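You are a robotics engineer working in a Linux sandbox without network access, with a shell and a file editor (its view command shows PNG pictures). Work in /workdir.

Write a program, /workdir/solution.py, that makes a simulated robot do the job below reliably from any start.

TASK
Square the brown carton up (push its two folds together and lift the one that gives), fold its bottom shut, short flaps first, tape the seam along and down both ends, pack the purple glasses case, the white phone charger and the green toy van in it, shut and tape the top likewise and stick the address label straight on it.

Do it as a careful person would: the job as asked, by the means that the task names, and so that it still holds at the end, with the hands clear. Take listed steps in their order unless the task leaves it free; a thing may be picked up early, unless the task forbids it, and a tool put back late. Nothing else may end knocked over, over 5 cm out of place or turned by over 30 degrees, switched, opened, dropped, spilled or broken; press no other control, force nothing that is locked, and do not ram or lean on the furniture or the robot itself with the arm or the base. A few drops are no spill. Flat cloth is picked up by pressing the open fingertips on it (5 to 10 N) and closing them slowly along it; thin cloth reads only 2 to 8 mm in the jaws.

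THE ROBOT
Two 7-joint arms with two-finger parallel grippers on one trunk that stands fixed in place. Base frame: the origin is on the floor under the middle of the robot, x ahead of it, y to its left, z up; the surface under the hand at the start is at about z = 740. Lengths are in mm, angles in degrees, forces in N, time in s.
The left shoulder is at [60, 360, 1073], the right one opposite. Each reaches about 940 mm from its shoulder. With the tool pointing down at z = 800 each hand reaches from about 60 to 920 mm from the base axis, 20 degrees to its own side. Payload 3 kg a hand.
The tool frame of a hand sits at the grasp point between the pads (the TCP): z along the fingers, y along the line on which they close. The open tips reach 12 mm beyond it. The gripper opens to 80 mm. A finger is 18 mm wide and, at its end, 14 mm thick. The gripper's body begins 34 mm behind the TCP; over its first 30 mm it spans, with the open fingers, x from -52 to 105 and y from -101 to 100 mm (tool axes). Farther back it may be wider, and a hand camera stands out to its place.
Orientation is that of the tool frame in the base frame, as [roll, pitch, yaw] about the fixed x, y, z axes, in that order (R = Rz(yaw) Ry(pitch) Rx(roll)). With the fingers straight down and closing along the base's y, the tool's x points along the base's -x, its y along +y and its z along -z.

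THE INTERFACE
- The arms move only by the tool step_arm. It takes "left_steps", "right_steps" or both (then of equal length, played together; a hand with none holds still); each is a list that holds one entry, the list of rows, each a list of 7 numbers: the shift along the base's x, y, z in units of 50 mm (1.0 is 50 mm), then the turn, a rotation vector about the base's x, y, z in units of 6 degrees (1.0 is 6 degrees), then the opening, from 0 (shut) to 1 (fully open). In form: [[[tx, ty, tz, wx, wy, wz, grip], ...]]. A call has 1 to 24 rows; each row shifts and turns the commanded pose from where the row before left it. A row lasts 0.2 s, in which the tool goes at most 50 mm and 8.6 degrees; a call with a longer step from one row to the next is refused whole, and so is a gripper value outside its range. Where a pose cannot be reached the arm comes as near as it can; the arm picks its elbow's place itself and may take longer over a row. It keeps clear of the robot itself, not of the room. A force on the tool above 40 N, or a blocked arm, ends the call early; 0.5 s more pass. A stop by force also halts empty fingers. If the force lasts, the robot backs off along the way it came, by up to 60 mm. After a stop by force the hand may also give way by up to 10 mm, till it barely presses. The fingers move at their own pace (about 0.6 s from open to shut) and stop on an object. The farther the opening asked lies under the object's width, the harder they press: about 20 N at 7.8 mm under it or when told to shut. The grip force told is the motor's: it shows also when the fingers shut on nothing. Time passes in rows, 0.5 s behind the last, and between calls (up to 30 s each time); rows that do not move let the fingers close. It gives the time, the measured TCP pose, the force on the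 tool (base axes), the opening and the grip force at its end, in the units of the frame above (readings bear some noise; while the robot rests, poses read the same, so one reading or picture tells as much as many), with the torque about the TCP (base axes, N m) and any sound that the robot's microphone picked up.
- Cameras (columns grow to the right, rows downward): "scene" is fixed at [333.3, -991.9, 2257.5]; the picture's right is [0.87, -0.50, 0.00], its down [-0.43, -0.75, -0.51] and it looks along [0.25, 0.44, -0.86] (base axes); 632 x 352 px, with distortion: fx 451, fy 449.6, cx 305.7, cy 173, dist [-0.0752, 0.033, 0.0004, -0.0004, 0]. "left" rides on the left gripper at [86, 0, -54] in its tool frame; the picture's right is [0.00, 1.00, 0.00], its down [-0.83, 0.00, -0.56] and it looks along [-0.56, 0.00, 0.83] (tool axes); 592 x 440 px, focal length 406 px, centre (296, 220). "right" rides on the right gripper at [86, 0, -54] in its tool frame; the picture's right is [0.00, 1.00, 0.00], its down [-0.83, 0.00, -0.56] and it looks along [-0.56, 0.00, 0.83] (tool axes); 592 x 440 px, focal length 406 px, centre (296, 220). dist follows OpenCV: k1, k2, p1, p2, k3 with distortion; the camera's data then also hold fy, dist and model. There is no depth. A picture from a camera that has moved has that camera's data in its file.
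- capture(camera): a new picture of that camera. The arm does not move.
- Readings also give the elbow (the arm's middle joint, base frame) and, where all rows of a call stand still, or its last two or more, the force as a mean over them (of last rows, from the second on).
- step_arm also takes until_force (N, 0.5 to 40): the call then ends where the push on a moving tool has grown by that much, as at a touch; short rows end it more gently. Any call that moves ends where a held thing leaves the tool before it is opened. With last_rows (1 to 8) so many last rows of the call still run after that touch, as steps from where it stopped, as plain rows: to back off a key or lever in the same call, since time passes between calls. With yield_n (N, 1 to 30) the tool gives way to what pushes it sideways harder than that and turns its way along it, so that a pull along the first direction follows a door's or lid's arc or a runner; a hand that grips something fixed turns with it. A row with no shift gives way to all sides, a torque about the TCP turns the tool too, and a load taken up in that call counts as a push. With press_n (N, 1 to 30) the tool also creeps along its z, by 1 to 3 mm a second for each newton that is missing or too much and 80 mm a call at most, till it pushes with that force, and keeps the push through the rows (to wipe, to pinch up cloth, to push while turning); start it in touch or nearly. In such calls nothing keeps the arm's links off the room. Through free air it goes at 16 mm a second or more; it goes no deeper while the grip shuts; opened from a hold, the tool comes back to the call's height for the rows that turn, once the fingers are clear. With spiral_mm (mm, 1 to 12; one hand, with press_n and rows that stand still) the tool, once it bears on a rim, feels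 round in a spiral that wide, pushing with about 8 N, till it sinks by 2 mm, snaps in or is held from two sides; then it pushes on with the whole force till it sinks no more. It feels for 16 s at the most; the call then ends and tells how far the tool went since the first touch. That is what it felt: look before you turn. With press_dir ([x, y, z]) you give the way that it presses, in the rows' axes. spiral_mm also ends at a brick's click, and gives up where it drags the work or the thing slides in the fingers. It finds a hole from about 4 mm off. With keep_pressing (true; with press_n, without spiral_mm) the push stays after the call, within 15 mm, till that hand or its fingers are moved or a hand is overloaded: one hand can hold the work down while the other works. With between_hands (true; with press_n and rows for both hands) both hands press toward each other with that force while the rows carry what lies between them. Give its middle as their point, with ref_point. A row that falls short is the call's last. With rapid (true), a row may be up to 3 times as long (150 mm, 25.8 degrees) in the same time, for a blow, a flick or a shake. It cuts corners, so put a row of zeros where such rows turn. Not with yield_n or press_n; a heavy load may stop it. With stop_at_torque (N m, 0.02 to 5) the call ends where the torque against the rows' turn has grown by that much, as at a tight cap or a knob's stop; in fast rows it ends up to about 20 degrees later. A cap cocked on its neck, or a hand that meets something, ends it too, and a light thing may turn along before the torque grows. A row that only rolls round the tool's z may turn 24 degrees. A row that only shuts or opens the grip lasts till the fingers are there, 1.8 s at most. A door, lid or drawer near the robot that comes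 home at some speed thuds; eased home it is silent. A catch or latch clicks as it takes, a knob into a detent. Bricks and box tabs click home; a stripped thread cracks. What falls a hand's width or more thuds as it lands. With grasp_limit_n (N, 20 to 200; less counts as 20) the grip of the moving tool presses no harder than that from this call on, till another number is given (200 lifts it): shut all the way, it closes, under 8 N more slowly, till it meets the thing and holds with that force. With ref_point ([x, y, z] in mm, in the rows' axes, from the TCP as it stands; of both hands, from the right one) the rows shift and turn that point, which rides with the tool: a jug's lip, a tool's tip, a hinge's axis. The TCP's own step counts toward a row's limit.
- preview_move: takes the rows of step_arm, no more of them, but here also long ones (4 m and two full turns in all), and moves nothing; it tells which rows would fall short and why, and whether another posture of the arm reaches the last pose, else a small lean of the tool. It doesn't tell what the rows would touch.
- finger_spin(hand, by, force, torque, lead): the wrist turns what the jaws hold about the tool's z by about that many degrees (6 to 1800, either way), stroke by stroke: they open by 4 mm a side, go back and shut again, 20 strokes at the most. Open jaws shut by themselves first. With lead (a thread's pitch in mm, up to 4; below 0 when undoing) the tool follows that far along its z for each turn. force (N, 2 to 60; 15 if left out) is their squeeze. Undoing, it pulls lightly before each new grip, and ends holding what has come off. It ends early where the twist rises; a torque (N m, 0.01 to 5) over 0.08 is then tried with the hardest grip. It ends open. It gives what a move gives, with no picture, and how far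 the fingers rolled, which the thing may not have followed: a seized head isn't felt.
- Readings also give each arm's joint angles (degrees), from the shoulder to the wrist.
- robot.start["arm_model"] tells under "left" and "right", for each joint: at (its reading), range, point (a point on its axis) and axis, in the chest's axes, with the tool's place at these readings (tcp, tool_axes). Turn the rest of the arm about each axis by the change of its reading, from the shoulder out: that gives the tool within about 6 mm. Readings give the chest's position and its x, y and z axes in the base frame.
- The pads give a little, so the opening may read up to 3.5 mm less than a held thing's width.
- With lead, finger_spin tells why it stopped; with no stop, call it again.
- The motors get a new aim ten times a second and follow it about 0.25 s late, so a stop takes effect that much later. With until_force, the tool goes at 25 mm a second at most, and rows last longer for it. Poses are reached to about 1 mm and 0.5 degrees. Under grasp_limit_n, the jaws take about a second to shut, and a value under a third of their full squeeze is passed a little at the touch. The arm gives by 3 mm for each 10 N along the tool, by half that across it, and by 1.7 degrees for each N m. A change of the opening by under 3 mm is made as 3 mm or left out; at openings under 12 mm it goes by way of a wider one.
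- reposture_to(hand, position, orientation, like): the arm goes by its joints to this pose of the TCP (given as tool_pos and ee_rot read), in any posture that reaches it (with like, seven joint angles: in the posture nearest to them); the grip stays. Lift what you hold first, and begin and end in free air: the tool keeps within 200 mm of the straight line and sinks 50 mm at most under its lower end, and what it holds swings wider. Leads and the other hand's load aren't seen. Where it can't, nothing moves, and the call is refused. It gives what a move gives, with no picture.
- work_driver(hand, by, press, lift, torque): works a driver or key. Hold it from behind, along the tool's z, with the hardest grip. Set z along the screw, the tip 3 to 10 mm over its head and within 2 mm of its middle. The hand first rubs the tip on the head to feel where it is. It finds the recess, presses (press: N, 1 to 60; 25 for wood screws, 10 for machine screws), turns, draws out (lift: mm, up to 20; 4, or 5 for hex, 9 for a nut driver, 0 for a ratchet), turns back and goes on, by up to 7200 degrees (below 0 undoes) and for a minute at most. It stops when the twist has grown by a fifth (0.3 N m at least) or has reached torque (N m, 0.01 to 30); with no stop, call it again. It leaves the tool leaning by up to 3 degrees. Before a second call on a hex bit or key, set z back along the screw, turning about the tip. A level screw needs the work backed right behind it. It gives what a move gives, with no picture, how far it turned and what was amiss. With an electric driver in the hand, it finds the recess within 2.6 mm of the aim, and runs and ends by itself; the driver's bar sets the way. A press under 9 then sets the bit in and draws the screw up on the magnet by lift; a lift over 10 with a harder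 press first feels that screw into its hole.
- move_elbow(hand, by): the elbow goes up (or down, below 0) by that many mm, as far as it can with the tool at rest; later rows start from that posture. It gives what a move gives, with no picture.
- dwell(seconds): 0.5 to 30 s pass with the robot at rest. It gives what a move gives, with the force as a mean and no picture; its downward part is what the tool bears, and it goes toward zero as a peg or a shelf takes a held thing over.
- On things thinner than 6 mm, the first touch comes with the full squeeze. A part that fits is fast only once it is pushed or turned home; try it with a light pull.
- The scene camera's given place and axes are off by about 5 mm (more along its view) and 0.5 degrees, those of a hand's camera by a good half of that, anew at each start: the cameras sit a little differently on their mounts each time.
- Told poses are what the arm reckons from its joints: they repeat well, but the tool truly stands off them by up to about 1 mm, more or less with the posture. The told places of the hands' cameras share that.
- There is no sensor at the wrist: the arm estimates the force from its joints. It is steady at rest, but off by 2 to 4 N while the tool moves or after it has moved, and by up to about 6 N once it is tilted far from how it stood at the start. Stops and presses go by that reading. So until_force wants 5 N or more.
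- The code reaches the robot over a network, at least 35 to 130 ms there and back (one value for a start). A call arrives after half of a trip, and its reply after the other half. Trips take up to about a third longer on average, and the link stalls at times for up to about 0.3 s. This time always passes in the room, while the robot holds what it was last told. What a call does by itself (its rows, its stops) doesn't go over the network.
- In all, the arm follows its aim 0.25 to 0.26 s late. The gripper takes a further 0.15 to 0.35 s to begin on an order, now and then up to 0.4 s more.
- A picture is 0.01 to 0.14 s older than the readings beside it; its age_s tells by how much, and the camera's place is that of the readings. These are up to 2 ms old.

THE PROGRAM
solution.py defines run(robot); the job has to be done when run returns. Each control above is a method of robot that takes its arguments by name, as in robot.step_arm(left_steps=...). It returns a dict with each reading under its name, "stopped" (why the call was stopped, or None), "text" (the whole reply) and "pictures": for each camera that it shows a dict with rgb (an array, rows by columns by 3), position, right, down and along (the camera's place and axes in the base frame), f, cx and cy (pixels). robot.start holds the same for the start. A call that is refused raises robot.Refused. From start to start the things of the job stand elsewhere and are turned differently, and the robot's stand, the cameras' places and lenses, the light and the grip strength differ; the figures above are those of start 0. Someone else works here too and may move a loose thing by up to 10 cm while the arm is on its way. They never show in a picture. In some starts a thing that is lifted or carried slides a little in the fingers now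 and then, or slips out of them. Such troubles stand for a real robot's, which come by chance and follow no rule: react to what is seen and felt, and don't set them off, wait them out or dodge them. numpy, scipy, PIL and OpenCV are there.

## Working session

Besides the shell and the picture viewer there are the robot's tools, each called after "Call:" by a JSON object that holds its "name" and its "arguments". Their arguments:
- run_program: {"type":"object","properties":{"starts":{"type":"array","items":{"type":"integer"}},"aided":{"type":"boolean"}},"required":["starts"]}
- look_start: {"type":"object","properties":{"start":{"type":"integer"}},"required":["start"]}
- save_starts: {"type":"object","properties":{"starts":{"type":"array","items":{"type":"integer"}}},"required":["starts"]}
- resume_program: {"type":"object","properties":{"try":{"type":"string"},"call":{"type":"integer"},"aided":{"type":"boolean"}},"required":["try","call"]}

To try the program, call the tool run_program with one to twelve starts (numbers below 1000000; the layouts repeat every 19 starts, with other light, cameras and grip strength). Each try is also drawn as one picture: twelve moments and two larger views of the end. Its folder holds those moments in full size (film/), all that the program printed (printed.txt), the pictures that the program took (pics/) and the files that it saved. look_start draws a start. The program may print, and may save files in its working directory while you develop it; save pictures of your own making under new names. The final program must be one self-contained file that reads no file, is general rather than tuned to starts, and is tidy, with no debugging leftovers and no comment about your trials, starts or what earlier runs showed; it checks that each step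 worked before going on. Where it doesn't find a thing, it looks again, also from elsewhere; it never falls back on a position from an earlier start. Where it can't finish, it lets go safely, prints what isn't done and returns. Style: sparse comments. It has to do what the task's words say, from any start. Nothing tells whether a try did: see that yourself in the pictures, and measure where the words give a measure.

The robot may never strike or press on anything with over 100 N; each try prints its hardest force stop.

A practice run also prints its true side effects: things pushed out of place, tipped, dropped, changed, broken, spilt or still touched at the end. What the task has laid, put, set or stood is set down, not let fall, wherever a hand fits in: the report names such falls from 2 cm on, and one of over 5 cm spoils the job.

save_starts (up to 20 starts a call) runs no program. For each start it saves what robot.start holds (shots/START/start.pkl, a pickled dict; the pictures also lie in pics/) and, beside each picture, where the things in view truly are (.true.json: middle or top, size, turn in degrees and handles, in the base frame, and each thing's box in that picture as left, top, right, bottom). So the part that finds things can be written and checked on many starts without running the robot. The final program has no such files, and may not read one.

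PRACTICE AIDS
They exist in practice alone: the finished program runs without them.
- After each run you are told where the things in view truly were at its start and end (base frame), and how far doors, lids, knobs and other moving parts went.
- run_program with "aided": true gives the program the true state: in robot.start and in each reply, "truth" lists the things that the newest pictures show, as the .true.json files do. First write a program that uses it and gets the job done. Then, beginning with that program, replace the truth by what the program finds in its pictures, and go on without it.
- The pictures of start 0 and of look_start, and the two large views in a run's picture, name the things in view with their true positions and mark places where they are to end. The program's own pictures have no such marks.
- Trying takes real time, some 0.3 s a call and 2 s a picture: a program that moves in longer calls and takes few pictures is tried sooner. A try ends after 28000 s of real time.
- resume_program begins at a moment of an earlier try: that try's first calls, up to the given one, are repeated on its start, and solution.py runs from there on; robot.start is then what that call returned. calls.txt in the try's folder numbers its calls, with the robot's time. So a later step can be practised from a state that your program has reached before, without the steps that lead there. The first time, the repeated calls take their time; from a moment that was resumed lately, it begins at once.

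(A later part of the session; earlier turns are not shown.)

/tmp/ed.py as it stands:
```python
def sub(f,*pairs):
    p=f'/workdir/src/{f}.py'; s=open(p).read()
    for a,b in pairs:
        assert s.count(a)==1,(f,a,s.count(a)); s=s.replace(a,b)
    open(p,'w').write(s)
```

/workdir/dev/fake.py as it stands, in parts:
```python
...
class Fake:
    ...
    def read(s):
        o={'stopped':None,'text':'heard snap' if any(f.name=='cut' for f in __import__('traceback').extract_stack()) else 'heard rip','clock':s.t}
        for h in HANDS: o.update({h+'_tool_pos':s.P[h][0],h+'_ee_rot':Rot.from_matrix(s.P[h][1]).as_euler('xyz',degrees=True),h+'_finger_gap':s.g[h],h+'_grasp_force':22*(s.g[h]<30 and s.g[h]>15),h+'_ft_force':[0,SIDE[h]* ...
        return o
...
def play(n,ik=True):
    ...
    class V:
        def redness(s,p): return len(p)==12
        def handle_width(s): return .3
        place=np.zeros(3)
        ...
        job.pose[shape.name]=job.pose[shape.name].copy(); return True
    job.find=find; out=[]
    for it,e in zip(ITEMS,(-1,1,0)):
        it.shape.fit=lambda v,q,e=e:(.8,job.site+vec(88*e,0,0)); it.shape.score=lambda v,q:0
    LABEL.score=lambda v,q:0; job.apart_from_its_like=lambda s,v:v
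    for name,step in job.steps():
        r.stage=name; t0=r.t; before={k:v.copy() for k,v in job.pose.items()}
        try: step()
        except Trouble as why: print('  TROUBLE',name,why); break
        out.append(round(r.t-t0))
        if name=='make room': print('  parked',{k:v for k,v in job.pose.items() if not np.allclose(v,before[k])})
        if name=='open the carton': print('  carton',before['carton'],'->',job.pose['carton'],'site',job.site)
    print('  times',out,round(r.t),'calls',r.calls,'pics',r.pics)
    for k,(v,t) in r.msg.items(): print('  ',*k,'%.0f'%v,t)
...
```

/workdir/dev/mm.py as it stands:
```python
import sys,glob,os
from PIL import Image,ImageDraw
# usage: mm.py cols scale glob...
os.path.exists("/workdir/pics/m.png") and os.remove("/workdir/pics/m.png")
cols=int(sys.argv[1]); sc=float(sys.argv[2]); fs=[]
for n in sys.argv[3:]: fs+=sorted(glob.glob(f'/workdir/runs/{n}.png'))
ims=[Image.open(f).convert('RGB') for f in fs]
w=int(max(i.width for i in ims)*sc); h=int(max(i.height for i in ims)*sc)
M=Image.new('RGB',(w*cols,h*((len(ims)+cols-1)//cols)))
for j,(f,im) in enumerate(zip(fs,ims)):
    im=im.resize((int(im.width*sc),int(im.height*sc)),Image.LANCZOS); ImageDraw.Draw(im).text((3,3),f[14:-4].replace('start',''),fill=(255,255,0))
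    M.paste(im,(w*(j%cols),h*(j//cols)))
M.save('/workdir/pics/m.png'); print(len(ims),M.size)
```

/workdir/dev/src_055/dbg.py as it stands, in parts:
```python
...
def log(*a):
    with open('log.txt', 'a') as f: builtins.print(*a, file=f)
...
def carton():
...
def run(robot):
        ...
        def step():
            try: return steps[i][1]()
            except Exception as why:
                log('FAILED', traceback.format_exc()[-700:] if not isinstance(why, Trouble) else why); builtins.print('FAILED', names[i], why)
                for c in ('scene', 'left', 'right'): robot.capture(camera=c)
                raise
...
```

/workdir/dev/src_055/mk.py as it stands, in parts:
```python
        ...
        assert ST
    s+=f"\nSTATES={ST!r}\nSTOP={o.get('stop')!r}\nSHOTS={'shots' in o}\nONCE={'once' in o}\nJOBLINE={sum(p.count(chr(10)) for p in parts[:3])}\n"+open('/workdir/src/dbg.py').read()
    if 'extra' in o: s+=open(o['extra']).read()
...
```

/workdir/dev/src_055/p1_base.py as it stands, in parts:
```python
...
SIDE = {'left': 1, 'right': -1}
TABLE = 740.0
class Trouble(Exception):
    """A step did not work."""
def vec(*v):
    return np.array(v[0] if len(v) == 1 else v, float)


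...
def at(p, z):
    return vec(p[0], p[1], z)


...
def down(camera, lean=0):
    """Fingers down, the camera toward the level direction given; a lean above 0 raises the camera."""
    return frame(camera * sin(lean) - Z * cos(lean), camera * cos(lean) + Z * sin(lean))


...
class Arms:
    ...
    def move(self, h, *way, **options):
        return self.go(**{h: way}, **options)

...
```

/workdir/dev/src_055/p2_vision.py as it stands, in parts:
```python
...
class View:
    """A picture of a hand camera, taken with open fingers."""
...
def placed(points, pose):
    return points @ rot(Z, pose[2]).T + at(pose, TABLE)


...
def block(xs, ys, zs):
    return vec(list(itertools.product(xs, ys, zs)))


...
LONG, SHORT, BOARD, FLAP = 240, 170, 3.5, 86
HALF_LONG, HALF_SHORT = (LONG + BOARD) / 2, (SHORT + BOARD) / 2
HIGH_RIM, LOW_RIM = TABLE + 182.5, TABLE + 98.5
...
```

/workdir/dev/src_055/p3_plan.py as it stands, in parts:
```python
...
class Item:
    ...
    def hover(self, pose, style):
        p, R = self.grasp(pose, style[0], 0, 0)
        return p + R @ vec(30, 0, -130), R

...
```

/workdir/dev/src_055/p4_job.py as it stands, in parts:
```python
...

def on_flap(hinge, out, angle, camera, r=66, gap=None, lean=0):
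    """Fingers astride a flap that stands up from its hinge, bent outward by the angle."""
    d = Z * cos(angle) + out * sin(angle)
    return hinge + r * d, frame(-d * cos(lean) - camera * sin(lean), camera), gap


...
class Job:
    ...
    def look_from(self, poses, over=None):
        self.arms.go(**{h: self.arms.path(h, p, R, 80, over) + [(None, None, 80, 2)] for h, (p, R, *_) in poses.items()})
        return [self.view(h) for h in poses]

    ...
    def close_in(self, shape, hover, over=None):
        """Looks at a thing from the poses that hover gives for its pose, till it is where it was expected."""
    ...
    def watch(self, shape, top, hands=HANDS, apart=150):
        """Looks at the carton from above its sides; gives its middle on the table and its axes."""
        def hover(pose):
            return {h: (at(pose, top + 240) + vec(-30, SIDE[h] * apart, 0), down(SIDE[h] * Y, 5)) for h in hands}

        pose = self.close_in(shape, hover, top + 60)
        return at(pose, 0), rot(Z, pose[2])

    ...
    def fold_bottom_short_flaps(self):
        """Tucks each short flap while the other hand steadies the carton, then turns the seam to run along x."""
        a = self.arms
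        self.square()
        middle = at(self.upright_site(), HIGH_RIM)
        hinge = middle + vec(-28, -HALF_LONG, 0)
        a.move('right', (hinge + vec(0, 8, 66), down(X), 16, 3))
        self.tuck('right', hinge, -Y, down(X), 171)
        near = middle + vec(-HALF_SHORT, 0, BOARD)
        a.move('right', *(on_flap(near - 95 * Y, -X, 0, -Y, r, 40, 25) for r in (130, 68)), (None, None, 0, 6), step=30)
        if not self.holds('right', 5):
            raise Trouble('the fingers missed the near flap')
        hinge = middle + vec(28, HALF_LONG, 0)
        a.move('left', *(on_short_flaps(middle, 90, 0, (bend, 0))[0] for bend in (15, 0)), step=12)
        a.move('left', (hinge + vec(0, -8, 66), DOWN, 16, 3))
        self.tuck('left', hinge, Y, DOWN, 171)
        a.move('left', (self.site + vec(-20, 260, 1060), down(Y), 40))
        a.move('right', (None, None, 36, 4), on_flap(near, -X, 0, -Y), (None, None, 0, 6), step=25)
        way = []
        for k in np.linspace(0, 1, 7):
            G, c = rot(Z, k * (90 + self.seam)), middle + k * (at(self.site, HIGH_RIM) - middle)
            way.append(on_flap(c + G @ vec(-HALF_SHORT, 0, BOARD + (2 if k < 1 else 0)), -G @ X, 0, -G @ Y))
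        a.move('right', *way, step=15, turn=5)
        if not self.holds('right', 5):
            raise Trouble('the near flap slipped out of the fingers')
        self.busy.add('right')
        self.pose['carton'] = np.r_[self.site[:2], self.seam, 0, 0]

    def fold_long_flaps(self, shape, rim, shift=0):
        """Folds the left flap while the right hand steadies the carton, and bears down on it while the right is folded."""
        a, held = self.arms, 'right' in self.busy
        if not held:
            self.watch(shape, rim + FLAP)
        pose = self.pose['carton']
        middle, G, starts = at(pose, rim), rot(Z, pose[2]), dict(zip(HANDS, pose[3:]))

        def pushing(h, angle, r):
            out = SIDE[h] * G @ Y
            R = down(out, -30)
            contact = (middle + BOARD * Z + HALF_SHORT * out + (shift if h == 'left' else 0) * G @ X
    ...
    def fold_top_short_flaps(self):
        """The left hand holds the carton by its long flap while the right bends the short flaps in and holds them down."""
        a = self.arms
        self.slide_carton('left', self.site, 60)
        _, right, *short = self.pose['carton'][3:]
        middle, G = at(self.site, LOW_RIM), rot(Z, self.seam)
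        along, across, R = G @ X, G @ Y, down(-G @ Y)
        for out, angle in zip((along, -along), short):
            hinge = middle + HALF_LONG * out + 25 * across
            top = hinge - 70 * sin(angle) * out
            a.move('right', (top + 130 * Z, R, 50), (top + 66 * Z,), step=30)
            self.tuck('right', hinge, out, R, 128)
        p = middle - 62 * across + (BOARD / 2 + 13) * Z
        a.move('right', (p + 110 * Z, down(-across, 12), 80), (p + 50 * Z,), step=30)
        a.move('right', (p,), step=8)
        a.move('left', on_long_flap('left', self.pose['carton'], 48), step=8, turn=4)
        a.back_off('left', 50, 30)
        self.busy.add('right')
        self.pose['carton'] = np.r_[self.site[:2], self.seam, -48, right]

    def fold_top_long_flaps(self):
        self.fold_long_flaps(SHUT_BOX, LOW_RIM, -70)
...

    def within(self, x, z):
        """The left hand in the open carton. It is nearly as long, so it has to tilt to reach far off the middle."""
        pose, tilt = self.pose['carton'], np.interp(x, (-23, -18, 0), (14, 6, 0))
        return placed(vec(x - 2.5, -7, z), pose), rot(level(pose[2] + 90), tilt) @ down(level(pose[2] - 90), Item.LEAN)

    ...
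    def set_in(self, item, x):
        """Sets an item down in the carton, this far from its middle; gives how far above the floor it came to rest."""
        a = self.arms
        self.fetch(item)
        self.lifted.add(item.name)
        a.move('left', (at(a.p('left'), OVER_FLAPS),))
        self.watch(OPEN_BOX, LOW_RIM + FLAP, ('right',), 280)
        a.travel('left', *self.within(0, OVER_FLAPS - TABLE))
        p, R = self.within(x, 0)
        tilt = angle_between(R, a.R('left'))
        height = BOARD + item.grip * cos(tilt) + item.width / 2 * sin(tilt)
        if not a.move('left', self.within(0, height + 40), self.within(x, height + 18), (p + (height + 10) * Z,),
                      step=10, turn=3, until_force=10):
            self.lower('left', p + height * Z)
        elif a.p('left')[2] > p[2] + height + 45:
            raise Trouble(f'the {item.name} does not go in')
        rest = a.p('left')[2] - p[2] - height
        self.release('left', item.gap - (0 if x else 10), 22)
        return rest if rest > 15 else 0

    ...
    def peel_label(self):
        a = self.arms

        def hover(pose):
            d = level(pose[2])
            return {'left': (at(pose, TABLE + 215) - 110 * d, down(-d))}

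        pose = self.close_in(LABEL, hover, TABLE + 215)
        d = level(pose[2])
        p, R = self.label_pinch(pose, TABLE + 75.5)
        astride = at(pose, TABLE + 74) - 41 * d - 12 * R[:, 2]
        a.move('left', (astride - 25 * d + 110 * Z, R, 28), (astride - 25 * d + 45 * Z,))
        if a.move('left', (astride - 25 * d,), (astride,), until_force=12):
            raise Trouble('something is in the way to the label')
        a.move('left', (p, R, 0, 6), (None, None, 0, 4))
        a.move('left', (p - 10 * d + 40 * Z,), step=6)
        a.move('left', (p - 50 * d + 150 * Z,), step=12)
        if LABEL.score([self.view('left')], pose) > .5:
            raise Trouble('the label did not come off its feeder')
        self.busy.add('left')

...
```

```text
FAILED pack_van stopped in row 1 (left hand): the held thing left the tool; the commanded pose is now the measured one
ALL DONE 807

start 185: the program ran to its end; ended at 840 s after 402 calls; force stops 0; side effects: none; picture: runs/055_start185/film.png
truly, at the start (base frame, mm): brown carton middle [687.0, -119.0, 742.0], turned -85.0 degrees; purple glasses case middle [726.0, 109.0, 758.0], turned -27.0 degrees; brown carton inside top [642.0, -123.0, 828.0], turned -85.0 degrees; white phone charger middle [753.0, 244.0, 754.0], turned -110.0 degrees; green toy van middle [836.0, 256.0, 759.0], turned 99.0 degrees; address label middle [952.0, 202.0, 815.0], turned -100.0 degrees; brown carton back bottom flap middle [607.0, -296.0, 752.0], turned to 0.0 degrees (shut 90.0, open 0.0); brown carton right bottom flap middle [614.0, -331.0, 745.0], turned to -0.0 degrees (shut 90.0, open 0.0); brown carton back wall middle [701.0, -288.0, 752.0], turned to 178.0 degrees (shut 90.0, open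 0.0); brown carton right wall middle [704.0, -323.0, 745.0], turned to 2.0 degrees (shut 90.0, open 0.0); brown carton front bottom flap middle [593.0, -127.0, 742.0], turned to 0.0 degrees (shut 90.0, open 0.0); brown carton left bottom flap middle [594.0, -91.0, 749.0], turned to 0.0 degrees (shut 90.0, open 0.0); brown carton left wall middle [684.0, -84.0, 749.0], turned to 2.0 degrees (shut 90.0, open 0.0); brown carton back top flap middle [794.0, -280.0, 752.0], turned to 0.0 degrees (shut 90.0, open 0.0); brown carton right top flap middle [793.0, -316.0, 745.0], turned to -0.0 degrees (shut 90.0, open 0.0); brown carton front top flap middle [780.0, -111.0, 742.0], turned to 0.0 degrees (shut 90.0, open 0.0)
truly, at the end (base frame, mm): brown carton middle [660.0, -213.0, 792.0], turned 173.0 degrees; address label middle [652.0, -168.0, 845.0], turned -97.0 degrees; brown carton back top flap middle [672.0, -83.0, 843.0], turned to 90.2 degrees (shut 90.0, open 0.0); brown carton right top flap middle [591.0, -116.0, 839.0], turned to 89.9 degrees (shut 90.0, open 0.0); brown carton front top flap middle [665.0, -171.0, 843.0], turned to 90.2 degrees (shut 90.0, open 0.0); brown carton back wall middle [677.0, -41.0, 792.0], turned to 91.6 degrees (shut 90.0, open 0.0); brown carton left top flap middle [746.0, -138.0, 839.0], turned to 89.9 degrees (shut 90.0, open 0.0); brown carton right wall middle [548.0, -112.0, 792.0], turned to 88.4 degrees (shut 90.0, open 0.0); brown carton left wall middle [789.0, -142.0, 792.0], turned to 88.4 degrees (shut 90.0, open 0.0)
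truly, parts that move: brown carton back bottom flap turns from 90 (shut) to 0 (open) degrees: 0 at the start, -15 to 90.3 on the way, 90 at the end; brown carton right bottom flap turns from 90 (shut) to 0 (open) degrees: -0 at the start, -31.1 to 163.1 on the way, 89.7 at the end; brown carton back wall turns from 90 (shut) to 0 (open) degrees: 178 at the start, 45.6 to 178 on the way, 91.6 at the end; brown carton right wall turns from 90 (shut) to 0 (open) degrees: 2 at the start, 2 to 134.4 on the way, 88.4 at the end; brown carton front bottom flap turns from 90 (shut) to 0 (open) degrees: 0 at the start, -0.4 to 90.3 on the way, 90 at the end; brown carton left bottom flap turns from 90 (shut) to 0 (open) degrees: 0 at the start, -58 to 160.1 on the way, 89.7 at the end; brown carton left wall turns from 90 (shut) to 0 (open) degrees: 2 at the start, 2 to 134.4 on the way, 88.4 at the end; brown carton back top flap turns from 90 (shut) to 0 (open) degrees: 0 at the start, -60.6 to 90.3 on the way, 90.2 at the end
FAILED pack_van stopped in row 4 (left hand): the held thing left the tool; the commanded pose is now the measured one
ALL DONE 840

start 186: the program ran to its end; ended at 772 s after 347 calls; force stops 0; side effects: none; picture: runs/055_start186/film.png
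truly, at the start (base frame, mm): brown carton middle [735.0, -235.0, 742.0], turned -90.0 degrees; purple glasses case middle [675.0, -45.0, 758.0], turned 2.0 degrees; brown carton inside top [690.0, -235.0, 828.0], turned -90.0 degrees; white phone charger middle [695.0, 33.0, 754.0], turned 5.0 degrees; green toy van middle [696.0, 146.0, 759.0], turned 132.0 degrees; address label middle [875.0, 5.0, 815.0], turned -90.0 degrees; brown carton front bottom flap middle [641.0, -235.0, 742.0], turned to 0.0 degrees (shut 90.0, open 0.0); brown carton left bottom flap middle [645.0, -200.0, 749.0], turned to 0.0 degrees (shut 90.0, open 0.0); brown carton back bottom flap middle [641.0, -405.0, 752.0], turned to 0.0 degrees (shut 90.0, open 0.0); brown carton right bottom flap middle [645.0, -440.0, 745.0], turned to -0.0 degrees (shut 90.0, open 0.0); brown carton left wall middle [735.0, -200.0, 749.0], turned to 2.0 degrees (shut 90.0, open 0.0); brown carton back wall middle [735.0, -405.0, 752.0], turned to 178.0 degrees (shut 90.0, open 0.0); label feeder middle [901.0, 5.0, 777.0], turned -90.0 degrees; brown carton left top flap middle [825.0, -200.0, 749.0], turned to 0.0 degrees (shut 90.0, open 0.0); brown carton front top flap middle [829.0, -235.0, 742.0], turned to 0.0 degrees (shut 90.0, open 0.0)
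truly, at the end (base frame, mm): brown carton middle [649.0, -244.0, 792.0], turned -180.0 degrees; address label middle [636.0, -198.0, 845.0], turned -89.0 degrees; brown carton back top flap middle [643.0, -113.0, 843.0], turned to 90.2 degrees (shut 90.0, open 0.0); brown carton right top flap middle [567.0, -156.0, 839.0], turned to 89.9 degrees (shut 90.0, open 0.0); brown carton front top flap middle [648.0, -200.0, 843.0], turned to 90.2 degrees (shut 90.0, open 0.0); brown carton left top flap middle [725.0, -157.0, 839.0], turned to 89.9 degrees (shut 90.0, open 0.0); brown carton back wall middle [643.0, -70.0, 792.0], turned to 91.5 degrees (shut 90.0, open 0.0); brown carton right wall middle [524.0, -158.0, 792.0], turned to 88.5 degrees (shut 90.0, open 0.0); brown carton left wall middle [768.0, -156.0, 792.0], turned to 88.5 degrees (shut 90.0, open 0.0); label feeder middle [901.0, 5.0, 777.0], turned -90.0 degrees
truly, parts that move: brown carton front bottom flap turns from 90 (shut) to 0 (open) degrees: 0 at the start, -0.5 to 90.3 on the way, 90 at the end; brown carton left bottom flap turns from 90 (shut) to 0 (open) degrees: 0 at the start, -58 to 159.6 on the way, 89.7 at the end; brown carton back bottom flap turns from 90 (shut) to 0 (open) degrees: 0 at the start, -11.6 to 90.3 on the way, 90 at the end; brown carton right bottom flap turns from 90 (shut) to 0 (open) degrees: -0 at the start, -31.2 to 162.5 on the way, 89.7 at the end; brown carton left wall turns from 90 (shut) to 0 (open) degrees: 2 at the start, 2 to 134.7 on the way, 88.5 at the end; brown carton back wall turns from 90 (shut) to 0 (open) degrees: 178 at the start, 45.3 to 178 on the way, 91.5 at the end; brown carton left top flap turns from 90 (shut) to 0 (open)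 degrees: 0 at the start, -1.5 to 123.5 on the way, 89.9 at the end; brown carton front top flap turns from 90 (shut) to 0 (open) degrees: 0 at the start, -44.6 to 90.3 on the way, 90.2 at the end
ALL DONE 771
```

```bash
cd /workdir; dev/lg 055_start180 peel_label | cut -c1-260; python3 dev/ev.py '055_*' | cut -c1-220 | head -60
```

```text
# 055_start180
== peel_label
328 t700 look_from:133 L 764,55,954 F1,0,3 g80.1/0 |btf90 ftf90 ltf90 rtf90 @648,-132,746 bl-89 
   see label 0.87 [874.7  55.1  -0.6] true ([875.0, 55.0, 815.0], -90.0, 0) 0.0s
330 t704 peel_label:921 L 801,55,868 F1,0,0 g28.4/0 |btf90 ftf90 ltf90 rtf90 @648,-132,746 bl-89 
331 t707 peel_label:922 L 826,55,823 F2,2,1 g28.4/0 |btf90 ftf90 ltf90 rtf90 @648,-132,746 bl-89 
332 t708 peel_label:924 L 826,55,828 F2,2,-1 g10.8/0 |btf90 ftf90 ltf90 rtf90 @648,-132,746 bl-89 stopped in row 3 (left hand): the force on the tool passed its limit at 40 N (the readings are from after the st
FAILED stopped in row 3 (left hand): the force on the tool passed its limit at 40 N (the readings are from after the stop); the commanded pose is now the measured one
336 t710 release:235 R 618,-273,1142 F0,0,1 g80.1/0 |btf90 ftf90 ltf90 rtf90 @649,-131,843 tf0 
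337 t711 let_go:1011 R 618,-273,1142 F0,0,1 g80.1/0 |btf90 ftf90 ltf90 rtf90 @649,-131,843 tf0 
338 t714 let_go:1014 R 536,-490,1175 F2,1,1 g80.1/0 |btf90 ftf90 ltf90 rtf90 @649,-131,843 tf0 
339 t716 release:235 L 787,55,872 F1,1,3 g36.3/0 |btf90 ftf90 ltf90 rtf90 @649,-131,843 tf0 
340 t718 let_go:1011 L 787,55,1100 F2,0,2 g36.3/0 |btf90 ftf90 ltf90 rtf90 @649,-131,843 tf0 
341 t721 let_go:1014 L 536,170,1176 F2,0,3 g36.3/0 |btf90  
342 t723 look_from:133 L 764,56,955 F2,1,1 g79.9/0 |btf90 ftf90 ltf90 rtf90 @649,-131,843 tf0 
   see label 0.90 [876.2  54.8  -0.5] true ([876.0, 55.0, 815.0], -90.0, 0) 0.0s
344 t727 peel_label:921 L 803,54,868 F3,2,1 g27.9/0 |btf90 ftf90 ltf90 rtf90 @649,-131,843 tf0 
345 t731 peel_label:922 L 827,55,823 F3,2,2 g27.9/0 |btf90 ftf90 ltf90 rtf90 @649,-131,843 tf0 
346 t733 peel_label:924 L 834,54,843 F-1,0,0 g0.2/30 |btf90 ftf90 ltf90 rtf90 @649,-131,843 tf0 
347 t735 peel_label:925 L 825,54,882 F3,-1,0 g0.2/30 |btf90 ftf90 ltf90 rtf90 @649,-131,843 tf0 
348 t738 peel_label:926 L 784,54,992 F1,-1,0 g0.2/30 |btf90 ftf90 ltf90 rtf90 @649,-131,843 tf0 
== done peel_label call 349 real 14:36:40 site [ 648. -130.    0.] edge 537
055_start124 142:gun(809,-593,-6)->(810,-596,-7,0) 173:case(644,-8,17)->(618,250,-135,0) 220:van(782,77,70)->(786,270,90,0) 355:label(888,115,-76)->(648,-170,-88,0)
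055_start152 19:672,-302,747 bf81 stopped in row 4 (left hand): the held thing left the tool; the commande 19:FAILED stopped in row 4 (left hand): the held thing left the tool; the commanded pose is n 29:charger(649,32,6
055_start170 116:gun(827,-660,-5)->(803,-650,-6,0) 162:gun(804,-650,-6)->(826,-661,-5,0) 193:case(759,-34,22)->(860,261,0,0) 217:charger(594,-55,34)->(644,240,135,0) 220:TOUCH@take:213 222:charger(644,240,135)->(668,182,
055_start178 166:case(629,53,166)->(678,290,135,0) 196:charger(634,162,-127)->(676,227,-126,0) 236:van(776,132,6)->(785,153,91,0) 370:label(907,39,-121)->(637,-175,-90,0)
055_start179 10:charger(642,143,14)->(698,107,14,0) 191:case(656,11,13)->(664,307,180,0) 196:650,-170,742 bf0 stopped in row 4 (left hand): the held thing left the tool; the commanded 196:FAILED stopped in row 4 (left ha
055_start180 156:case(675,5,2)->(784,290,0,0) 210:653,-128,746 bl-89 stopped in row 4 (left hand): the held thing left the tool; the command 210:FAILED stopped in row 4 (left hand): the held thing left the tool; the comm
055_start181 171:case(644,-7,17)->(620,258,-135,0) 218:van(782,77,70)->(785,272,90,0) 351:label(888,115,-76)->(635,-174,-92,0)
055_start182 188:case(647,77,-8)->(651,355,0,0) 211:charger(619,171,-45)->(612,241,-45,0) 234:van(703,211,-92)->(741,235,-90,0) 246:651,-129,742 bf0 the left wrist leant on something, up to 9 N stopped in row 4 (left han
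055_start183 17:TOUCH@take:213 19:case(660,-13,12)->(730,-20,13,0) 174:case(730,-20,13)->(829,225,45,0) 198:charger(681,91,157)->(671,104,90,0) 356:label(864,43,-73)->(644,-216,-90,0)
055_start184 170:case(659,90,126)->(860,342,135,0) 223:631,-130,746 bl-89 stopped in row 1 (left hand): the held thing left the tool; the command 223:FAILED stopped in row 1 (left hand): the held thing left the tool; the
055_start185 96:gun(884,-493,5)->(849,-486,5,0) 146:gun(848,-486,5)->(882,-493,5,0) 177:case(726,109,-27)->(664,361,45,0) 235:"thud stopped in row 4 (left hand): the held thing left the tool; the commanded pose is now th
055_start186 135:gun(749,-646,10)->(753,-645,10,0) 166:case(675,-45,2)->(664,262,-180,0) 189:charger(695,33,5)->(800,241,0,0) 310:gun(753,-645,10)->(758,-644,10,0) 345:label(875,5,-90)->(636,-198,-89,0)
```

```bash
cd /workdir; python3 dev/tails.py '055_*' | tail -14; grep -h "lay_gun\|lower" runs/055_start124/log.txt | grep " R " | cut -c1-200 | head -30
```

```text
134 t308 lay_gun:568 R 602,-534,971 F-1,-3,-5 g22.0/27 q-27,59,25,49,-23,135,-1 | @653,-132,927 bf1 
135 t309 lower:204 R 602,-535,941 F-2,-3,-5 g22.0/27 q-27,60,24,51,-22,132,-0 | @653,-132,927 bf1 
136 t311 lower:205 R 602,-534,912 F-1,-4,-4 g22.0/27 q-27,62,24,52,-22,129,-0 | @653,-132,927 bf1 stopped in row 8 (right hand): the force on the tool changed by as much as was asked; the commanded po
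137 t316 lay_gun:571 R 765,-607,772 F1,-1,-4 g22.0/28 q-35,67,26,62,-29,63,-1 | @654,-134,927 bf1 
138 t318 lower:204 R 764,-608,773 F0,-1,-5 g22.0/27 q-35,66,26,62,-29,63,-1 | @654,-134,927 bf1 
139 t319 lower:205 R 764,-608,768 F-0,-1,-1 g22.0/27 q-35,67,26,62,-29,62,-1 | @654,-134,927 bf1 stopped in row 3 (right hand): the force on the tool changed by as much as was asked; the commanded pos
312 t686 lay_gun:568 R 600,-534,971 F-1,-3,-5 g22.0/27 q-32,61,36,49,-29,137,3 |btf90 ftf90 ltf90 rtf90 @654,-128,746 bl-87 
313 t687 lower:204 R 600,-534,941 F0,-3,-5 g22.0/28 q-32,63,35,51,-28,134,4 |btf90 ftf90 ltf90 rtf90 @654,-128,746 bl-87 
314 t689 lower:205 R 600,-535,913 F-1,-2,-5 g22.0/27 q-33,65,37,52,-30,132,5 |btf90 ftf90 ltf90 rtf90 @654,-128,746 bl-87 stopped in row 8 (right hand): the force on the tool changed by as much as was
315 t694 lay_gun:571 R 766,-610,772 F-1,-1,-4 g22.0/27 q-41,71,39,60,-42,67,4 |btf90 ftf90 ltf90 rtf90 @654,-128,746 bl-87 
316 t695 lower:204 R 766,-610,772 F-1,-1,-4 g22.0/27 q-41,71,39,60,-42,67,4 |btf90 ftf90 ltf90 rtf90 @654,-128,746 bl-87 
317 t696 lower:205 R 766,-610,770 F0,-0,-2 g22.0/28 q-41,71,39,60,-42,66,4 |btf90 ftf90 ltf90 rtf90 @654,-128,746 bl-87 stopped in row 3 (right hand): the force on the tool changed by as much as was a
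```

```bash
cd /workdir; grep -H "passed its limit\|leant\|blocked" runs/05[2-5]_*/log.txt | grep -v FAILED | sed 's/runs.//; s/.log.txt//' | awk '{printf "%s %s %s ", $1,$2,$3; i=index($0,"@"); print substr($0,i,150)}'; dev/lg 055_start182 pack_van q | cut -c1-250; python3 dev/mm.py 3 1 '055_start180/v33[345]*' 2>&1 | tail -2; ls runs/055_start180/v33*; ls runs/055_start180/pics | tail -12
```

```text
052_start157:255 t492 push_aside:709 @632,-130,742 bf0 stopped in row 11 (left hand): the force on the tool passed its limit at 40 N (the readings are from after the stop); the commanded 
052_start157:272 t524 push_aside:709 @616,-130,742 bf-1 stopped in row 11 (left hand): the force on the tool passed its limit at 40 N (the readings are from after the stop); the commanded
052_start157:289 t555 push_aside:709 @599,-131,742 bf-1 stopped in row 11 (left hand): the force on the tool passed its limit at 40 N (the readings are from after the stop); the commanded
052_start157:306 t586 push_aside:709 @582,-131,742 bf-2 stopped in row 11 (left hand): the force on the tool passed its limit at 40 N (the readings are from after the stop); the commanded
052_start157:323 t617 push_aside:709 @566,-130,742 bf-2 stopped in row 11 (left hand): the force on the tool passed its limit at 40 N (the readings are from after the stop); the commanded
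054_start124:357 t790 tape:584 @656,-128,843 tf1 stopped in row 10 (left hand): the force on the tool passed its limit at 40 N (the readings are from after the stop); the commanded 
054_start157:226 t488 lower:195 @646,-130,743 bf1 the left wrist leant on something, up to 27 N
054_start157:227 t490 release:226 @646,-129,742 bf1 the left wrist leant on something, up to 28 N
054_start159:240 t512 take:205 @654,-132,742 bf0 stopped in row 2 (left hand): the force on the tool passed its limit at 40 N (the readings are from after the stop); the commanded p
054_start170:120 t254 take:203 @671,-132,927 bf-7 stopped in row 3 (right hand): the force on the tool passed its limit at 40 N (the readings are from after the stop); the commanded
054_start170:191 t379 take:203 @672,-134,927 bf-7 stopped in row 4 (right hand): the force on the tool passed its limit at 40 N (the readings are from after the stop); the commanded
055_start152:258 t545 lower:205 @650,-133,743 bf-1 the left wrist leant on something, up to 32 N hardest press of base, trunk or arm so far: 32 N
055_start152:259 t547 release:235 @650,-133,742 bf-1 the left wrist leant on something, up to 32 N hardest press of base, trunk or arm so far: 32 N
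055_start180:332 t708 peel_label:924 @648,-132,746 bl-89 stopped in row 3 (left hand): the force on the tool passed its limit at 40 N (the readings are from after the stop); the commanded
055_start182:246 t536 lower:205 @651,-129,742 bf0 the left wrist leant on something, up to 9 N stopped in row 4 (left hand): the force on the tool changed by as much as was asked; th
# 055_start182
== pack_van
234 t510 look_from:133 L 740,258,905 F1,0,-1 g80.1/0 q5,35,-1,95,30,52,75 |btf-44 ftf-45 @651,-129,746 bl-88 
   see toy van 0.97 [739.9 232.  270.3] true ([741.0, 235.0, 759.0], -90.0, 0) 0.0s
236 t512 pick:250 L 740,255,829 F-1,1,0 g60.0/0 q4,42,0,94,32,46,72 |btf-44 ftf-45 @651,-129,746 bl-88 
237 t515 take:213 L 740,232,774 F0,1,0 g60.0/0 q6,49,2,91,33,42,72 |btf-44 ftf-45 @651,-129,746 bl-88 
238 t517 take:215 L 740,232,774 F0,1,0 g34.8/37 q6,49,2,91,33,42,72 |btf-44 ftf-45 @651,-129,746 bl-88 
239 t518 take:219 L 740,254,825 F0,0,-1 g34.8/38 q5,43,0,94,32,46,72 |btf-44 ftf-45 @651,-129,746 bl-88 
240 t520 set_in:833 L 740,254,985 F-1,1,1 g34.8/38 q5,29,-2,93,28,60,80 |btf-44 ftf-45 @651,-129,843 tf0 
241 t521 look_from:133 R 622,-410,1164 F-1,0,2 g80.1/0 q-38,0,34,105,-5,75,-92 |btf-44 ftf-45 @651,-129,843 tf0 
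   see carton 0.92 [ 651.6 -127.6    1.6  -41.8  -46.6   -1.8    0.7] true |btf-44 ftf-45 @651,-129,843 tf0 0.1s
243 t524 set_in:835 L 650,-133,986 F-1,1,0 g34.8/38 q34,37,4,82,21,48,116 |btf-44 ftf-45 @651,-129,742 bf0 
244 t534 set_in:839 L 649,-134,788 F0,-1,0 g34.8/38 q33,56,6,80,24,32,109 |btf-44 ftf-45 @651,-129,742 bf0 
245 t534 lower:204 L 649,-134,788 F0,-1,-1 g34.8/38 q33,56,6,80,24,32,109 |btf-44 ftf-45 @651,-129,742 bf0 
246 t536 lower:205 L 650,-134,777 F-1,1,1 g34.8/38 q33,57,7,79,25,32,108 |btf-44 ftf-45 @651,-129,742 bf0 the left wrist leant on something, up to 9 N TOUCH
247 t538 release:235 L 649,-125,797 F0,2,-1 g49.8/0 q33,54,6,82,25,32,108 |btf-44 ftf-45 @651,-129,742 bf0 
248 t539 look_in:860 L 649,-134,835 F-2,1,0 g79.8/0 q34,50,5,82,24,36,110 |btf-44 ftf-45 @651,-129,742 bf0 
249 t542 look_in:862 L 648,85,1015 F0,0,1 g79.8/0 q20,17,0,108,28,50,95 |btf-44 ftf-45 @651,-129,746 bl-88 
250 t543 look_from:133 R 622,-408,1165 F-2,0,2 g80.1/0 q-38,0,34,105,-5,75,-92 |btf-44 ftf-45 @651,-129,746 bl-88 
   see carton 0.90 [ 651.8 -128.2    0.9  -48.6  -45.8    0.5    0.1] true |btf-44 ftf-45 @651,-129,746 bl-88 0.1s
252 t545 look_from:133 L 648,-135,1014 F0,1,0 g79.8/0 q34,36,4,80,20,52,117 |btf-44 ftf-45 @651,-129,742 bf0 
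   look_in True [ 648.8 -131.8  271.5] x-3 true [650.0, -132.0, 763.0]
== done pack_van call 253 real 14:19:20 site [ 648. -130.    0.] edge 534
3 (1896, 440)
runs/055_start180/v333s.json
runs/055_start180/v333s.png
runs/055_start180/v334l.json
runs/055_start180/v334l.png
runs/055_start180/v335r.json
runs/055_start180/v335r.png
381_right.json
381_right.png
389_left.json
389_left.png
395_left.json
395_left.png
397_right.json
397_right.png
416_left.json
416_left.png
417_right.json
417_right.png
```

```bash
cd /workdir; dev/lg 055_start152 pack_van q | cut -c1-250 | sed -n 8,24p; dev/lg 054_start157 pack_charger,pack_van q | cut -c1-250 | grep -B4 -A3 "^22[67]"; echo; grep -H "leant" runs/0[45]*/log.txt | sed 's/runs.//; s/.log.txt//' | awk '{printf "%s %s %s %s %s ", $1,$3,$5,$7,$8; i=index($0,"the left"); j=index($0,"the right"); print substr($0,i+j,70)}' | tail -40
```

```text
250 t524 take:215 L 744,226,773 F2,-2,0 g34.9/33 q10,58,7,72,-28,67,-41 |btf-44 ftf-44 @650,-133,746 bl-89 
251 t525 take:219 L 752,205,824 F2,-2,-2 g34.9/33 q12,56,8,69,-26,73,-42 |btf-44 ftf-44 @650,-133,742 bf-1 
252 t526 set_in:833 L 751,205,984 F0,-2,-1 g34.9/33 q12,44,9,65,-24,87,-47 |btf-44 ftf-44 @650,-133,843 tf-1 
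253 t528 look_from:133 R 618,-408,1165 F0,0,-2 g80.0/0 q-38,-1,35,106,-5,75,-92 |btf-44 ftf-44 @650,-133,843 tf-1 
   see carton 0.88 [ 648.7 -128.     0.9  -53.8  -35.4   -6.9    0.4] true |btf-44 ftf-44 @650,-133,843 tf-1 0.1s
255 t534 set_in:835 L 648,-134,984 F-1,-3,2 g34.9/33 q34,37,4,82,21,48,116 |btf-44 ftf-44 @650,-133,742 bf-1 
256 t543 set_in:839 L 648,-136,788 F2,-2,0 g34.9/33 q33,56,6,80,24,32,108 |btf-44 ftf-44 @650,-133,742 bf-1 
257 t544 lower:204 L 648,-136,788 F2,-2,0 g34.9/32 q33,56,6,80,24,32,108 |btf-44 ftf-44 @650,-133,742 bf-1 
258 t545 lower:205 L 652,-136,778 F1,-3,3 g34.9/34 q33,58,7,78,24,32,108 |btf-44 ftf-44 @650,-133,743 bf-1 the left wrist leant on something, up to 32 N hardest press of base, trunk or arm so far: 32 N
259 t547 release:235 L 647,-127,789 F1,1,1 g49.9/0 q33,55,7,82,24,32,107 |btf-44 ftf-44 @650,-133,742 bf-1 the left wrist leant on something, up to 32 N hardest press of base, trunk or arm so far: 32 N
260 t548 look_in:860 L 647,-135,834 F2,-1,0 g79.9/0 q34,50,6,82,24,36,110 |btf-44 ftf-44 @650,-133,742 bf-1 hardest press of base, trunk or arm so far: 32 N
261 t550 look_in:862 L 647,84,1015 F1,-2,3 g79.9/0 q20,17,1,108,28,50,94 |btf-44 ftf-44 @650,-133,746 bl-89 hardest press of base, trunk or arm so far: 32 N
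262 t552 look_from:133 R 618,-408,1164 F-2,1,-1 g80.0/0 q-38,-1,35,106,-5,75,-92 |btf-44 ftf-44 @650,-133,746 bl-89 hardest press of base, trunk or arm so far: 32 N
   see carton 0.85 [ 649.3 -128.6    1.   -52.4  -35.3   -6.5   -0.6] true |btf-44 ftf-44 @650,-133,746 bl-89 0.1s
264 t554 look_from:133 L 647,-136,1014 F0,-1,1 g79.9/0 q34,36,4,80,20,52,117 |btf-44 ftf-44 @650,-133,742 bf-1 hardest press of base, trunk or arm so far: 32 N
   look_in True [ 652.7 -134.9  271.3] x3 true [653.0, -138.0, 763.0]
== done pack_van call 265 real 14:21:51 site [ 648. -130.    0.] edge 535
222 t475 set_in:803 L 684,2,984 F0,1,-5 g34.8/45 q22,55,9,46,7,97,40 |btf-45 ftf-45 @646,-129,746 bl-88 
223 t478 set_in:803 L 642,-131,984 F2,2,-3 g34.8/45 q36,36,1,84,23,48,115 |btf-45 ftf-45 @646,-130,742 bf1 
224 t486 set_in:807 L 642,-131,788 F1,1,-2 g34.8/44 q34,55,6,82,26,32,108 |btf-45 ftf-45 @646,-130,742 bf1 
225 t487 lower:194 L 642,-131,788 F1,1,-2 g34.8/45 q34,55,6,82,26,32,108 |btf-45 ftf-45 @646,-130,742 bf1 
226 t488 lower:195 L 646,-131,778 F-1,0,-1 g34.8/45 q34,56,6,81,26,31,107 |btf-45 ftf-45 rtf4 @646,-130,743 bf1 the left wrist leant on something, up to 27 N
227 t490 release:226 L 641,-122,790 F3,1,-2 g49.9/0 q33,54,6,84,26,31,107 |btf-44 ftf-45 @646,-129,742 bf1 the left wrist leant on something, up to 28 N
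228 t491 look_in:828 L 642,-131,834 F1,-1,0 g79.8/0 q34,49,5,84,25,35,109 |btf-44 ftf-45 @646,-129,742 bf1 
229 t494 look_in:830 L 641,89,1014 F0,0,0 g79.8/0 q21,15,0,110,28,50,94 |btf-44 ftf-45 @646,-130,746 bl-87 
230 t495 look_from:123 R 617,-405,1165 F0,1,0 g79.5/0 q-27,-1,24,106,-5,75,-92 |btf-44 ftf-45 @646,-130,746 bl-87 

043_start9:178 pack:540 661,-134,799 g35 |bbf90 the left forearm leant on something, up to 10 N
043_start9:179 lower:98 661,-134,791 g35 |bbf90 the left forearm leant on something, up to 14 N
043_start9:180 lower:99 662,-133,780 g35 |bbf90 the left forearm leant on something, up to 12 N stopped in row 4 (left
043_start9:181 release:130 656,-124,798 g60 |bbf90 the left forearm leant on something, up to 4 N
043_start9:184 pack:547 637,-135,784 g60 |bbf90 the left forearm leant on something, up to 4 N
047_start114:200 lower:101 659,-139,777 g35 |btf-44 the left forearm leant on something, up to 4 N stopped in row 4 (left 
047_start114:204 pack:595 641,-138,784 g60 |btf-44 the left wrist leant on something, up to 23 N
047_start121:204 pack:595 643,-138,784 g60 |btf-44 the left wrist leant on something, up to 10 N
047_start127:198 pack:595 626,-132,785 g60 |btf-44 the left wrist leant on something, up to 19 N
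047_start131:205 lower:101 663,-202,780 g35 |btf-45 the left forearm leant on something, up to 5 N stopped in row 4 (left 
047_start131:209 pack:595 645,-202,784 g60 |btf-45 the left forearm leant on something, up to 7 N
051_start123:203 push_aside:703 662,-134,788 g59.9/0 q31,58,8,76,21,34,109 the left wrist leant on something, up to 5 N
051_start130:211 push_aside:703 655,-134,788 g60.0/0 q32,57,8,78,22,34,108 the left wrist leant on something, up to 7 N
054_start157:226 lower:195 646,-131,778 g34.8/45 q34,56,6,81,26,31,107 the left wrist leant on something, up to 27 N
054_start157:227 release:226 641,-122,790 g49.9/0 q33,54,6,84,26,31,107 the left wrist leant on something, up to 28 N
055_start152:258 lower:205 652,-136,778 g34.9/34 q33,58,7,78,24,32,108 the left wrist leant on something, up to 32 N hardest press of base, t
055_start152:259 release:235 647,-127,789 g49.9/0 q33,55,7,82,24,32,107 the left wrist leant on something, up to 32 N hardest press of base, t
055_start182:246 lower:205 650,-134,777 g34.8/38 q33,57,7,79,25,32,108 the left wrist leant on something, up to 9 N stopped in row 4 (left ha
```

View /workdir/pics/m.png

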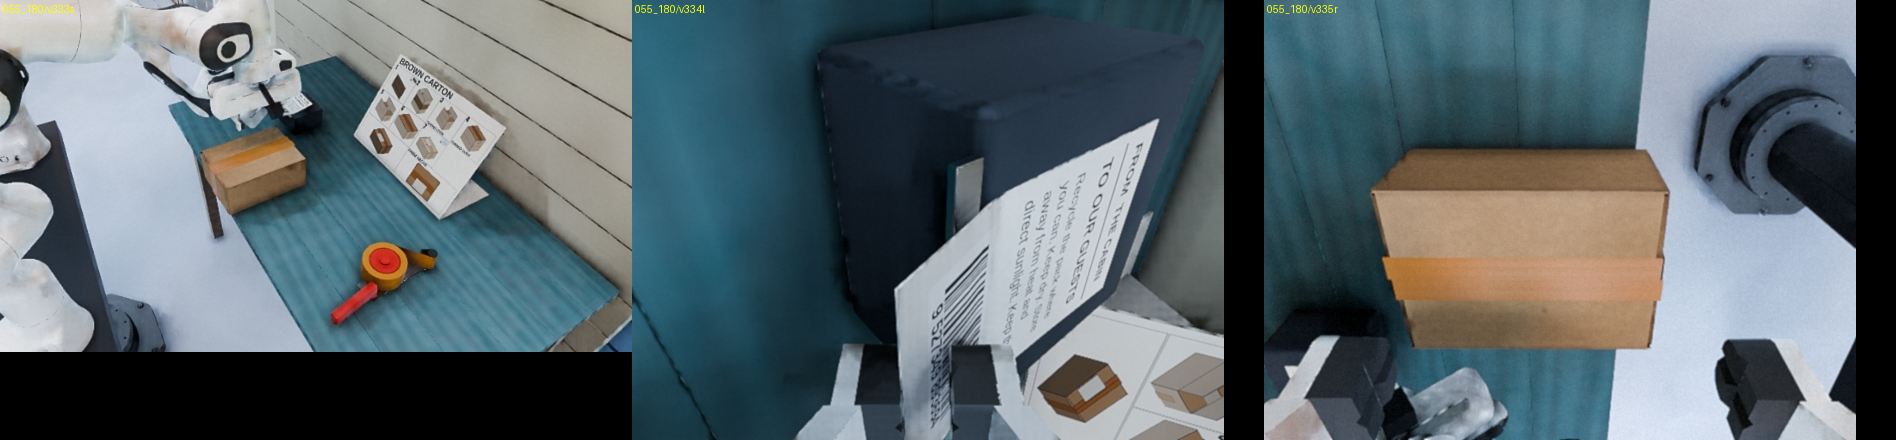

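```bash
cd /workdir; cat > /tmp/e56.py <<'EOF'
exec(open('/tmp/ed.py').read())
sub('p4_job',
("""        a.move('left', (p, R, 0, 6), (None, None, 0, 4))
""","""        a.move('left', ((2 * astride + p) / 3, R, 28, 2), (p, R, 0, 4), (None, None, 0, 5))
"""),
("""    def within(self, x, z):
        \"\"\"The left hand in the open carton. It is nearly as long, so it has to tilt to reach far off the middle.\"\"\"
        pose, tilt = self.pose['carton'], np.interp(x, (-23, -18, 0), (14, 6, 0))
""","""    def within(self, x, z, tilt=0):
        \"\"\"The left hand in the open carton. It is nearly as long, so it has to tilt to reach far off the middle.\"\"\"
        pose, tilt = self.pose['carton'], tilt + np.interp(x, (-23, -18, 0), (14, 6, 0))
"""),
("""        p, R = self.within(x, 0)
""","""        p, R = self.within(x, 0, 0 if x else 4)
"""),
("""self.within(0, height + 40), self.within(x, height + 18), (p + (height + 10) * Z,),""",
 """self.within(0, height + 40), (p + (height + 18) * Z, R), (p + (height + 10) * Z,),"""),
("""        def hover(pose):
            return {h: (at(pose, top + 240) + vec(-30, SIDE[h] * apart, 0), down(SIDE[h] * Y, 5)) for h in hands}

        pose = self.close_in(shape, hover, top + 60)
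""","""        pose = self.close_in(shape, lambda q: {h: over_carton(h, q, top, apart) for h in hands}, top + 60)
"""),
("""def on_flap(hinge""","""def over_carton(h, pose, top, apart=150):
    return at(pose, top + 240) + vec(-30, SIDE[h] * apart, 0), down(SIDE[h] * Y, 5)


def on_flap(hinge"""),
("""        self.pose['carton'] = np.r_[self.site[:2], self.seam, 0, 0]

""","""        self.pose['carton'] = np.r_[self.site[:2], self.seam, 0, 0]
        self.check_short_flaps(HIGH_RIM)

    def check_short_flaps(self, rim):
        \"\"\"Looks for card where a short flap would show if it still stood up.\"\"\"
        pose = self.pose['carton']
        view, = self.look_from({'left': over_carton('left', pose, rim + 30)}, rim + FLAP + 40)
        for x in (HALF_LONG, -HALF_LONG):
            area, card, _, _ = view.overlap([placed(block((x,), (-60, 30), (60, FLAP)) + (rim - TABLE) * Z, pose)], 'card')
            if card > .7 * area:
                raise Trouble('a short flap still stands up')

"""),
("""        self.pose['carton'] = np.r_[self.site[:2], self.seam, -48, right]
""","""        self.pose['carton'] = np.r_[self.site[:2], self.seam, -48, right]
        self.check_short_flaps(LOW_RIM)
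"""),
("""            except Trouble as why:
                trouble = why
""","""            except Exception as why:
                trouble = why
"""))
s=open('/workdir/src/dbg.py').read()
s+='''_overlap = View.overlap
def overlap(s, parts, colours, *a, **k):
    r = _overlap(s, parts, colours, *a, **k)
    if sys._getframe(1).f_code.co_name == 'check_short_flaps': log('   shortflap', r[:2], '%.2f' % (r[1] / max(r[0], 1)))
    return r
View.overlap = overlap
'''
open('/workdir/src/dbg.py','w').write(s)
EOF
python3 /tmp/e56.py; sed -i 's/^        def handle_width(s): return .3/        def handle_width(s): return .3\n        def overlap(s,*a): return 1,0,0,0/' dev/fake.py; (python3 dev/fake.py 4 8 16 > /tmp/f1 &  python3 dev/fake.py 7 13 14 > /tmp/f2; wait); cat /tmp/f1 /tmp/f2 | grep -e layout -e TROUBLE -e "flaps" -e Error -e Trace -e "pack the van" | cut -c1-200
```

```text
layout 4
   fold its long bottom flaps fold_long_flaps:485 hands 12 [648. -80. 958.] [ 648. -217.  992.]
   fold its long bottom flaps release:236 hands 16 [648. -85. 943.] [ 648. -217.  992.]
   fold the short top flaps look_from:137 left reach 2 [ 614.  -51. 1090.]
   fold the long top flaps fold_long_flaps:485 hands 28 [578. -80. 874.] [ 648. -192.  853.]
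   fold the long top flaps release:236 hands 31 [578. -85. 859.] [ 648. -192.  853.]
layout 8
   fold its long bottom flaps fold_long_flaps:485 hands 12 [ 648. -118.  958.] [ 648. -255.  992.]
   fold its long bottom flaps release:236 hands 16 [ 648. -123.  943.] [ 648. -255.  992.]
   fold the short top flaps look_from:137 left reach 2 [ 601.  -72. 1090.]
   fold the long top flaps fold_long_flaps:485 hands 28 [ 578. -118.  874.] [ 648. -230.  853.]
   fold the long top flaps release:236 hands 31 [ 578. -123.  859.] [ 648. -230.  853.]
layout 16
   fold its long bottom flaps fold_long_flaps:485 hands 12 [648. -80. 958.] [ 648. -217.  992.]
   fold its long bottom flaps release:236 hands 16 [648. -85. 943.] [ 648. -217.  992.]
   pack the van look_from:137 left reach 2 [731. 138. 984.]
   pack the van take:214 left label 3 [722. 131. 774.]
   pack the van take:216 left label 3 [722. 131. 774.]
   pack the van take:220 left label 1 [724. 132. 788.]
   fold the short top flaps look_from:137 left reach 2 [ 616.  -47. 1090.]
   fold the long top flaps fold_long_flaps:485 hands 28 [578. -80. 874.] [ 648. -192.  853.]
   fold the long top flaps release:236 hands 31 [578. -85. 859.] [ 648. -192.  853.]
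layout 7
   fold its long bottom flaps fold_long_flaps:485 hands 12 [648. -80. 958.] [ 648. -217.  992.]
   fold its long bottom flaps release:236 hands 16 [648. -85. 943.] [ 648. -217.  992.]
   pack the van look_from:137 left reach 2 [ 654.  -15. 1003.]
   fold the short top flaps look_from:137 left reach 2 [ 616.  -47. 1090.]
   fold the long top flaps fold_long_flaps:485 hands 28 [578. -80. 874.] [ 648. -192.  853.]
   fold the long top flaps release:236 hands 31 [578. -85. 859.] [ 648. -192.  853.]
layout 13
   fold its long bottom flaps fold_long_flaps:485 hands 12 [648. -80. 958.] [ 648. -217.  992.]
   fold its long bottom flaps release:236 hands 16 [648. -85. 943.] [ 648. -217.  992.]
   fold the long top flaps fold_long_flaps:485 hands 28 [578. -80. 874.] [ 648. -192.  853.]
   fold the long top flaps release:236 hands 31 [578. -85. 859.] [ 648. -192.  853.]
layout 14
   square it and fold its short bottom flaps tuck:417 left reach 2 [726. -73. 963.]
   square it and fold its short bottom flaps tuck:418 left reach 2 [724. -32. 887.]
   square it and fold its short bottom flaps tuck:419 left reach 2 [724. -32. 887.]
   fold its long bottom flaps fold_long_flaps:485 hands 12 [687. -81. 958.] [ 665. -216.  992.]
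   fold its long bottom flaps release:236 hands 16 [686. -86. 943.] [ 665. -216.  992.]
   pack the van look_from:137 left reach 2 [761. 310. 984.]
   fold the short top flaps look_from:137 left reach 2 [ 622.  -30. 1090.]
   fold the long top flaps fold_long_flaps:485 hands 28 [618. -69. 874.] [ 669. -191.  853.]
   fold the long top flaps release:236 hands 31 [617. -74. 859.] [ 669. -191.  853.]
```

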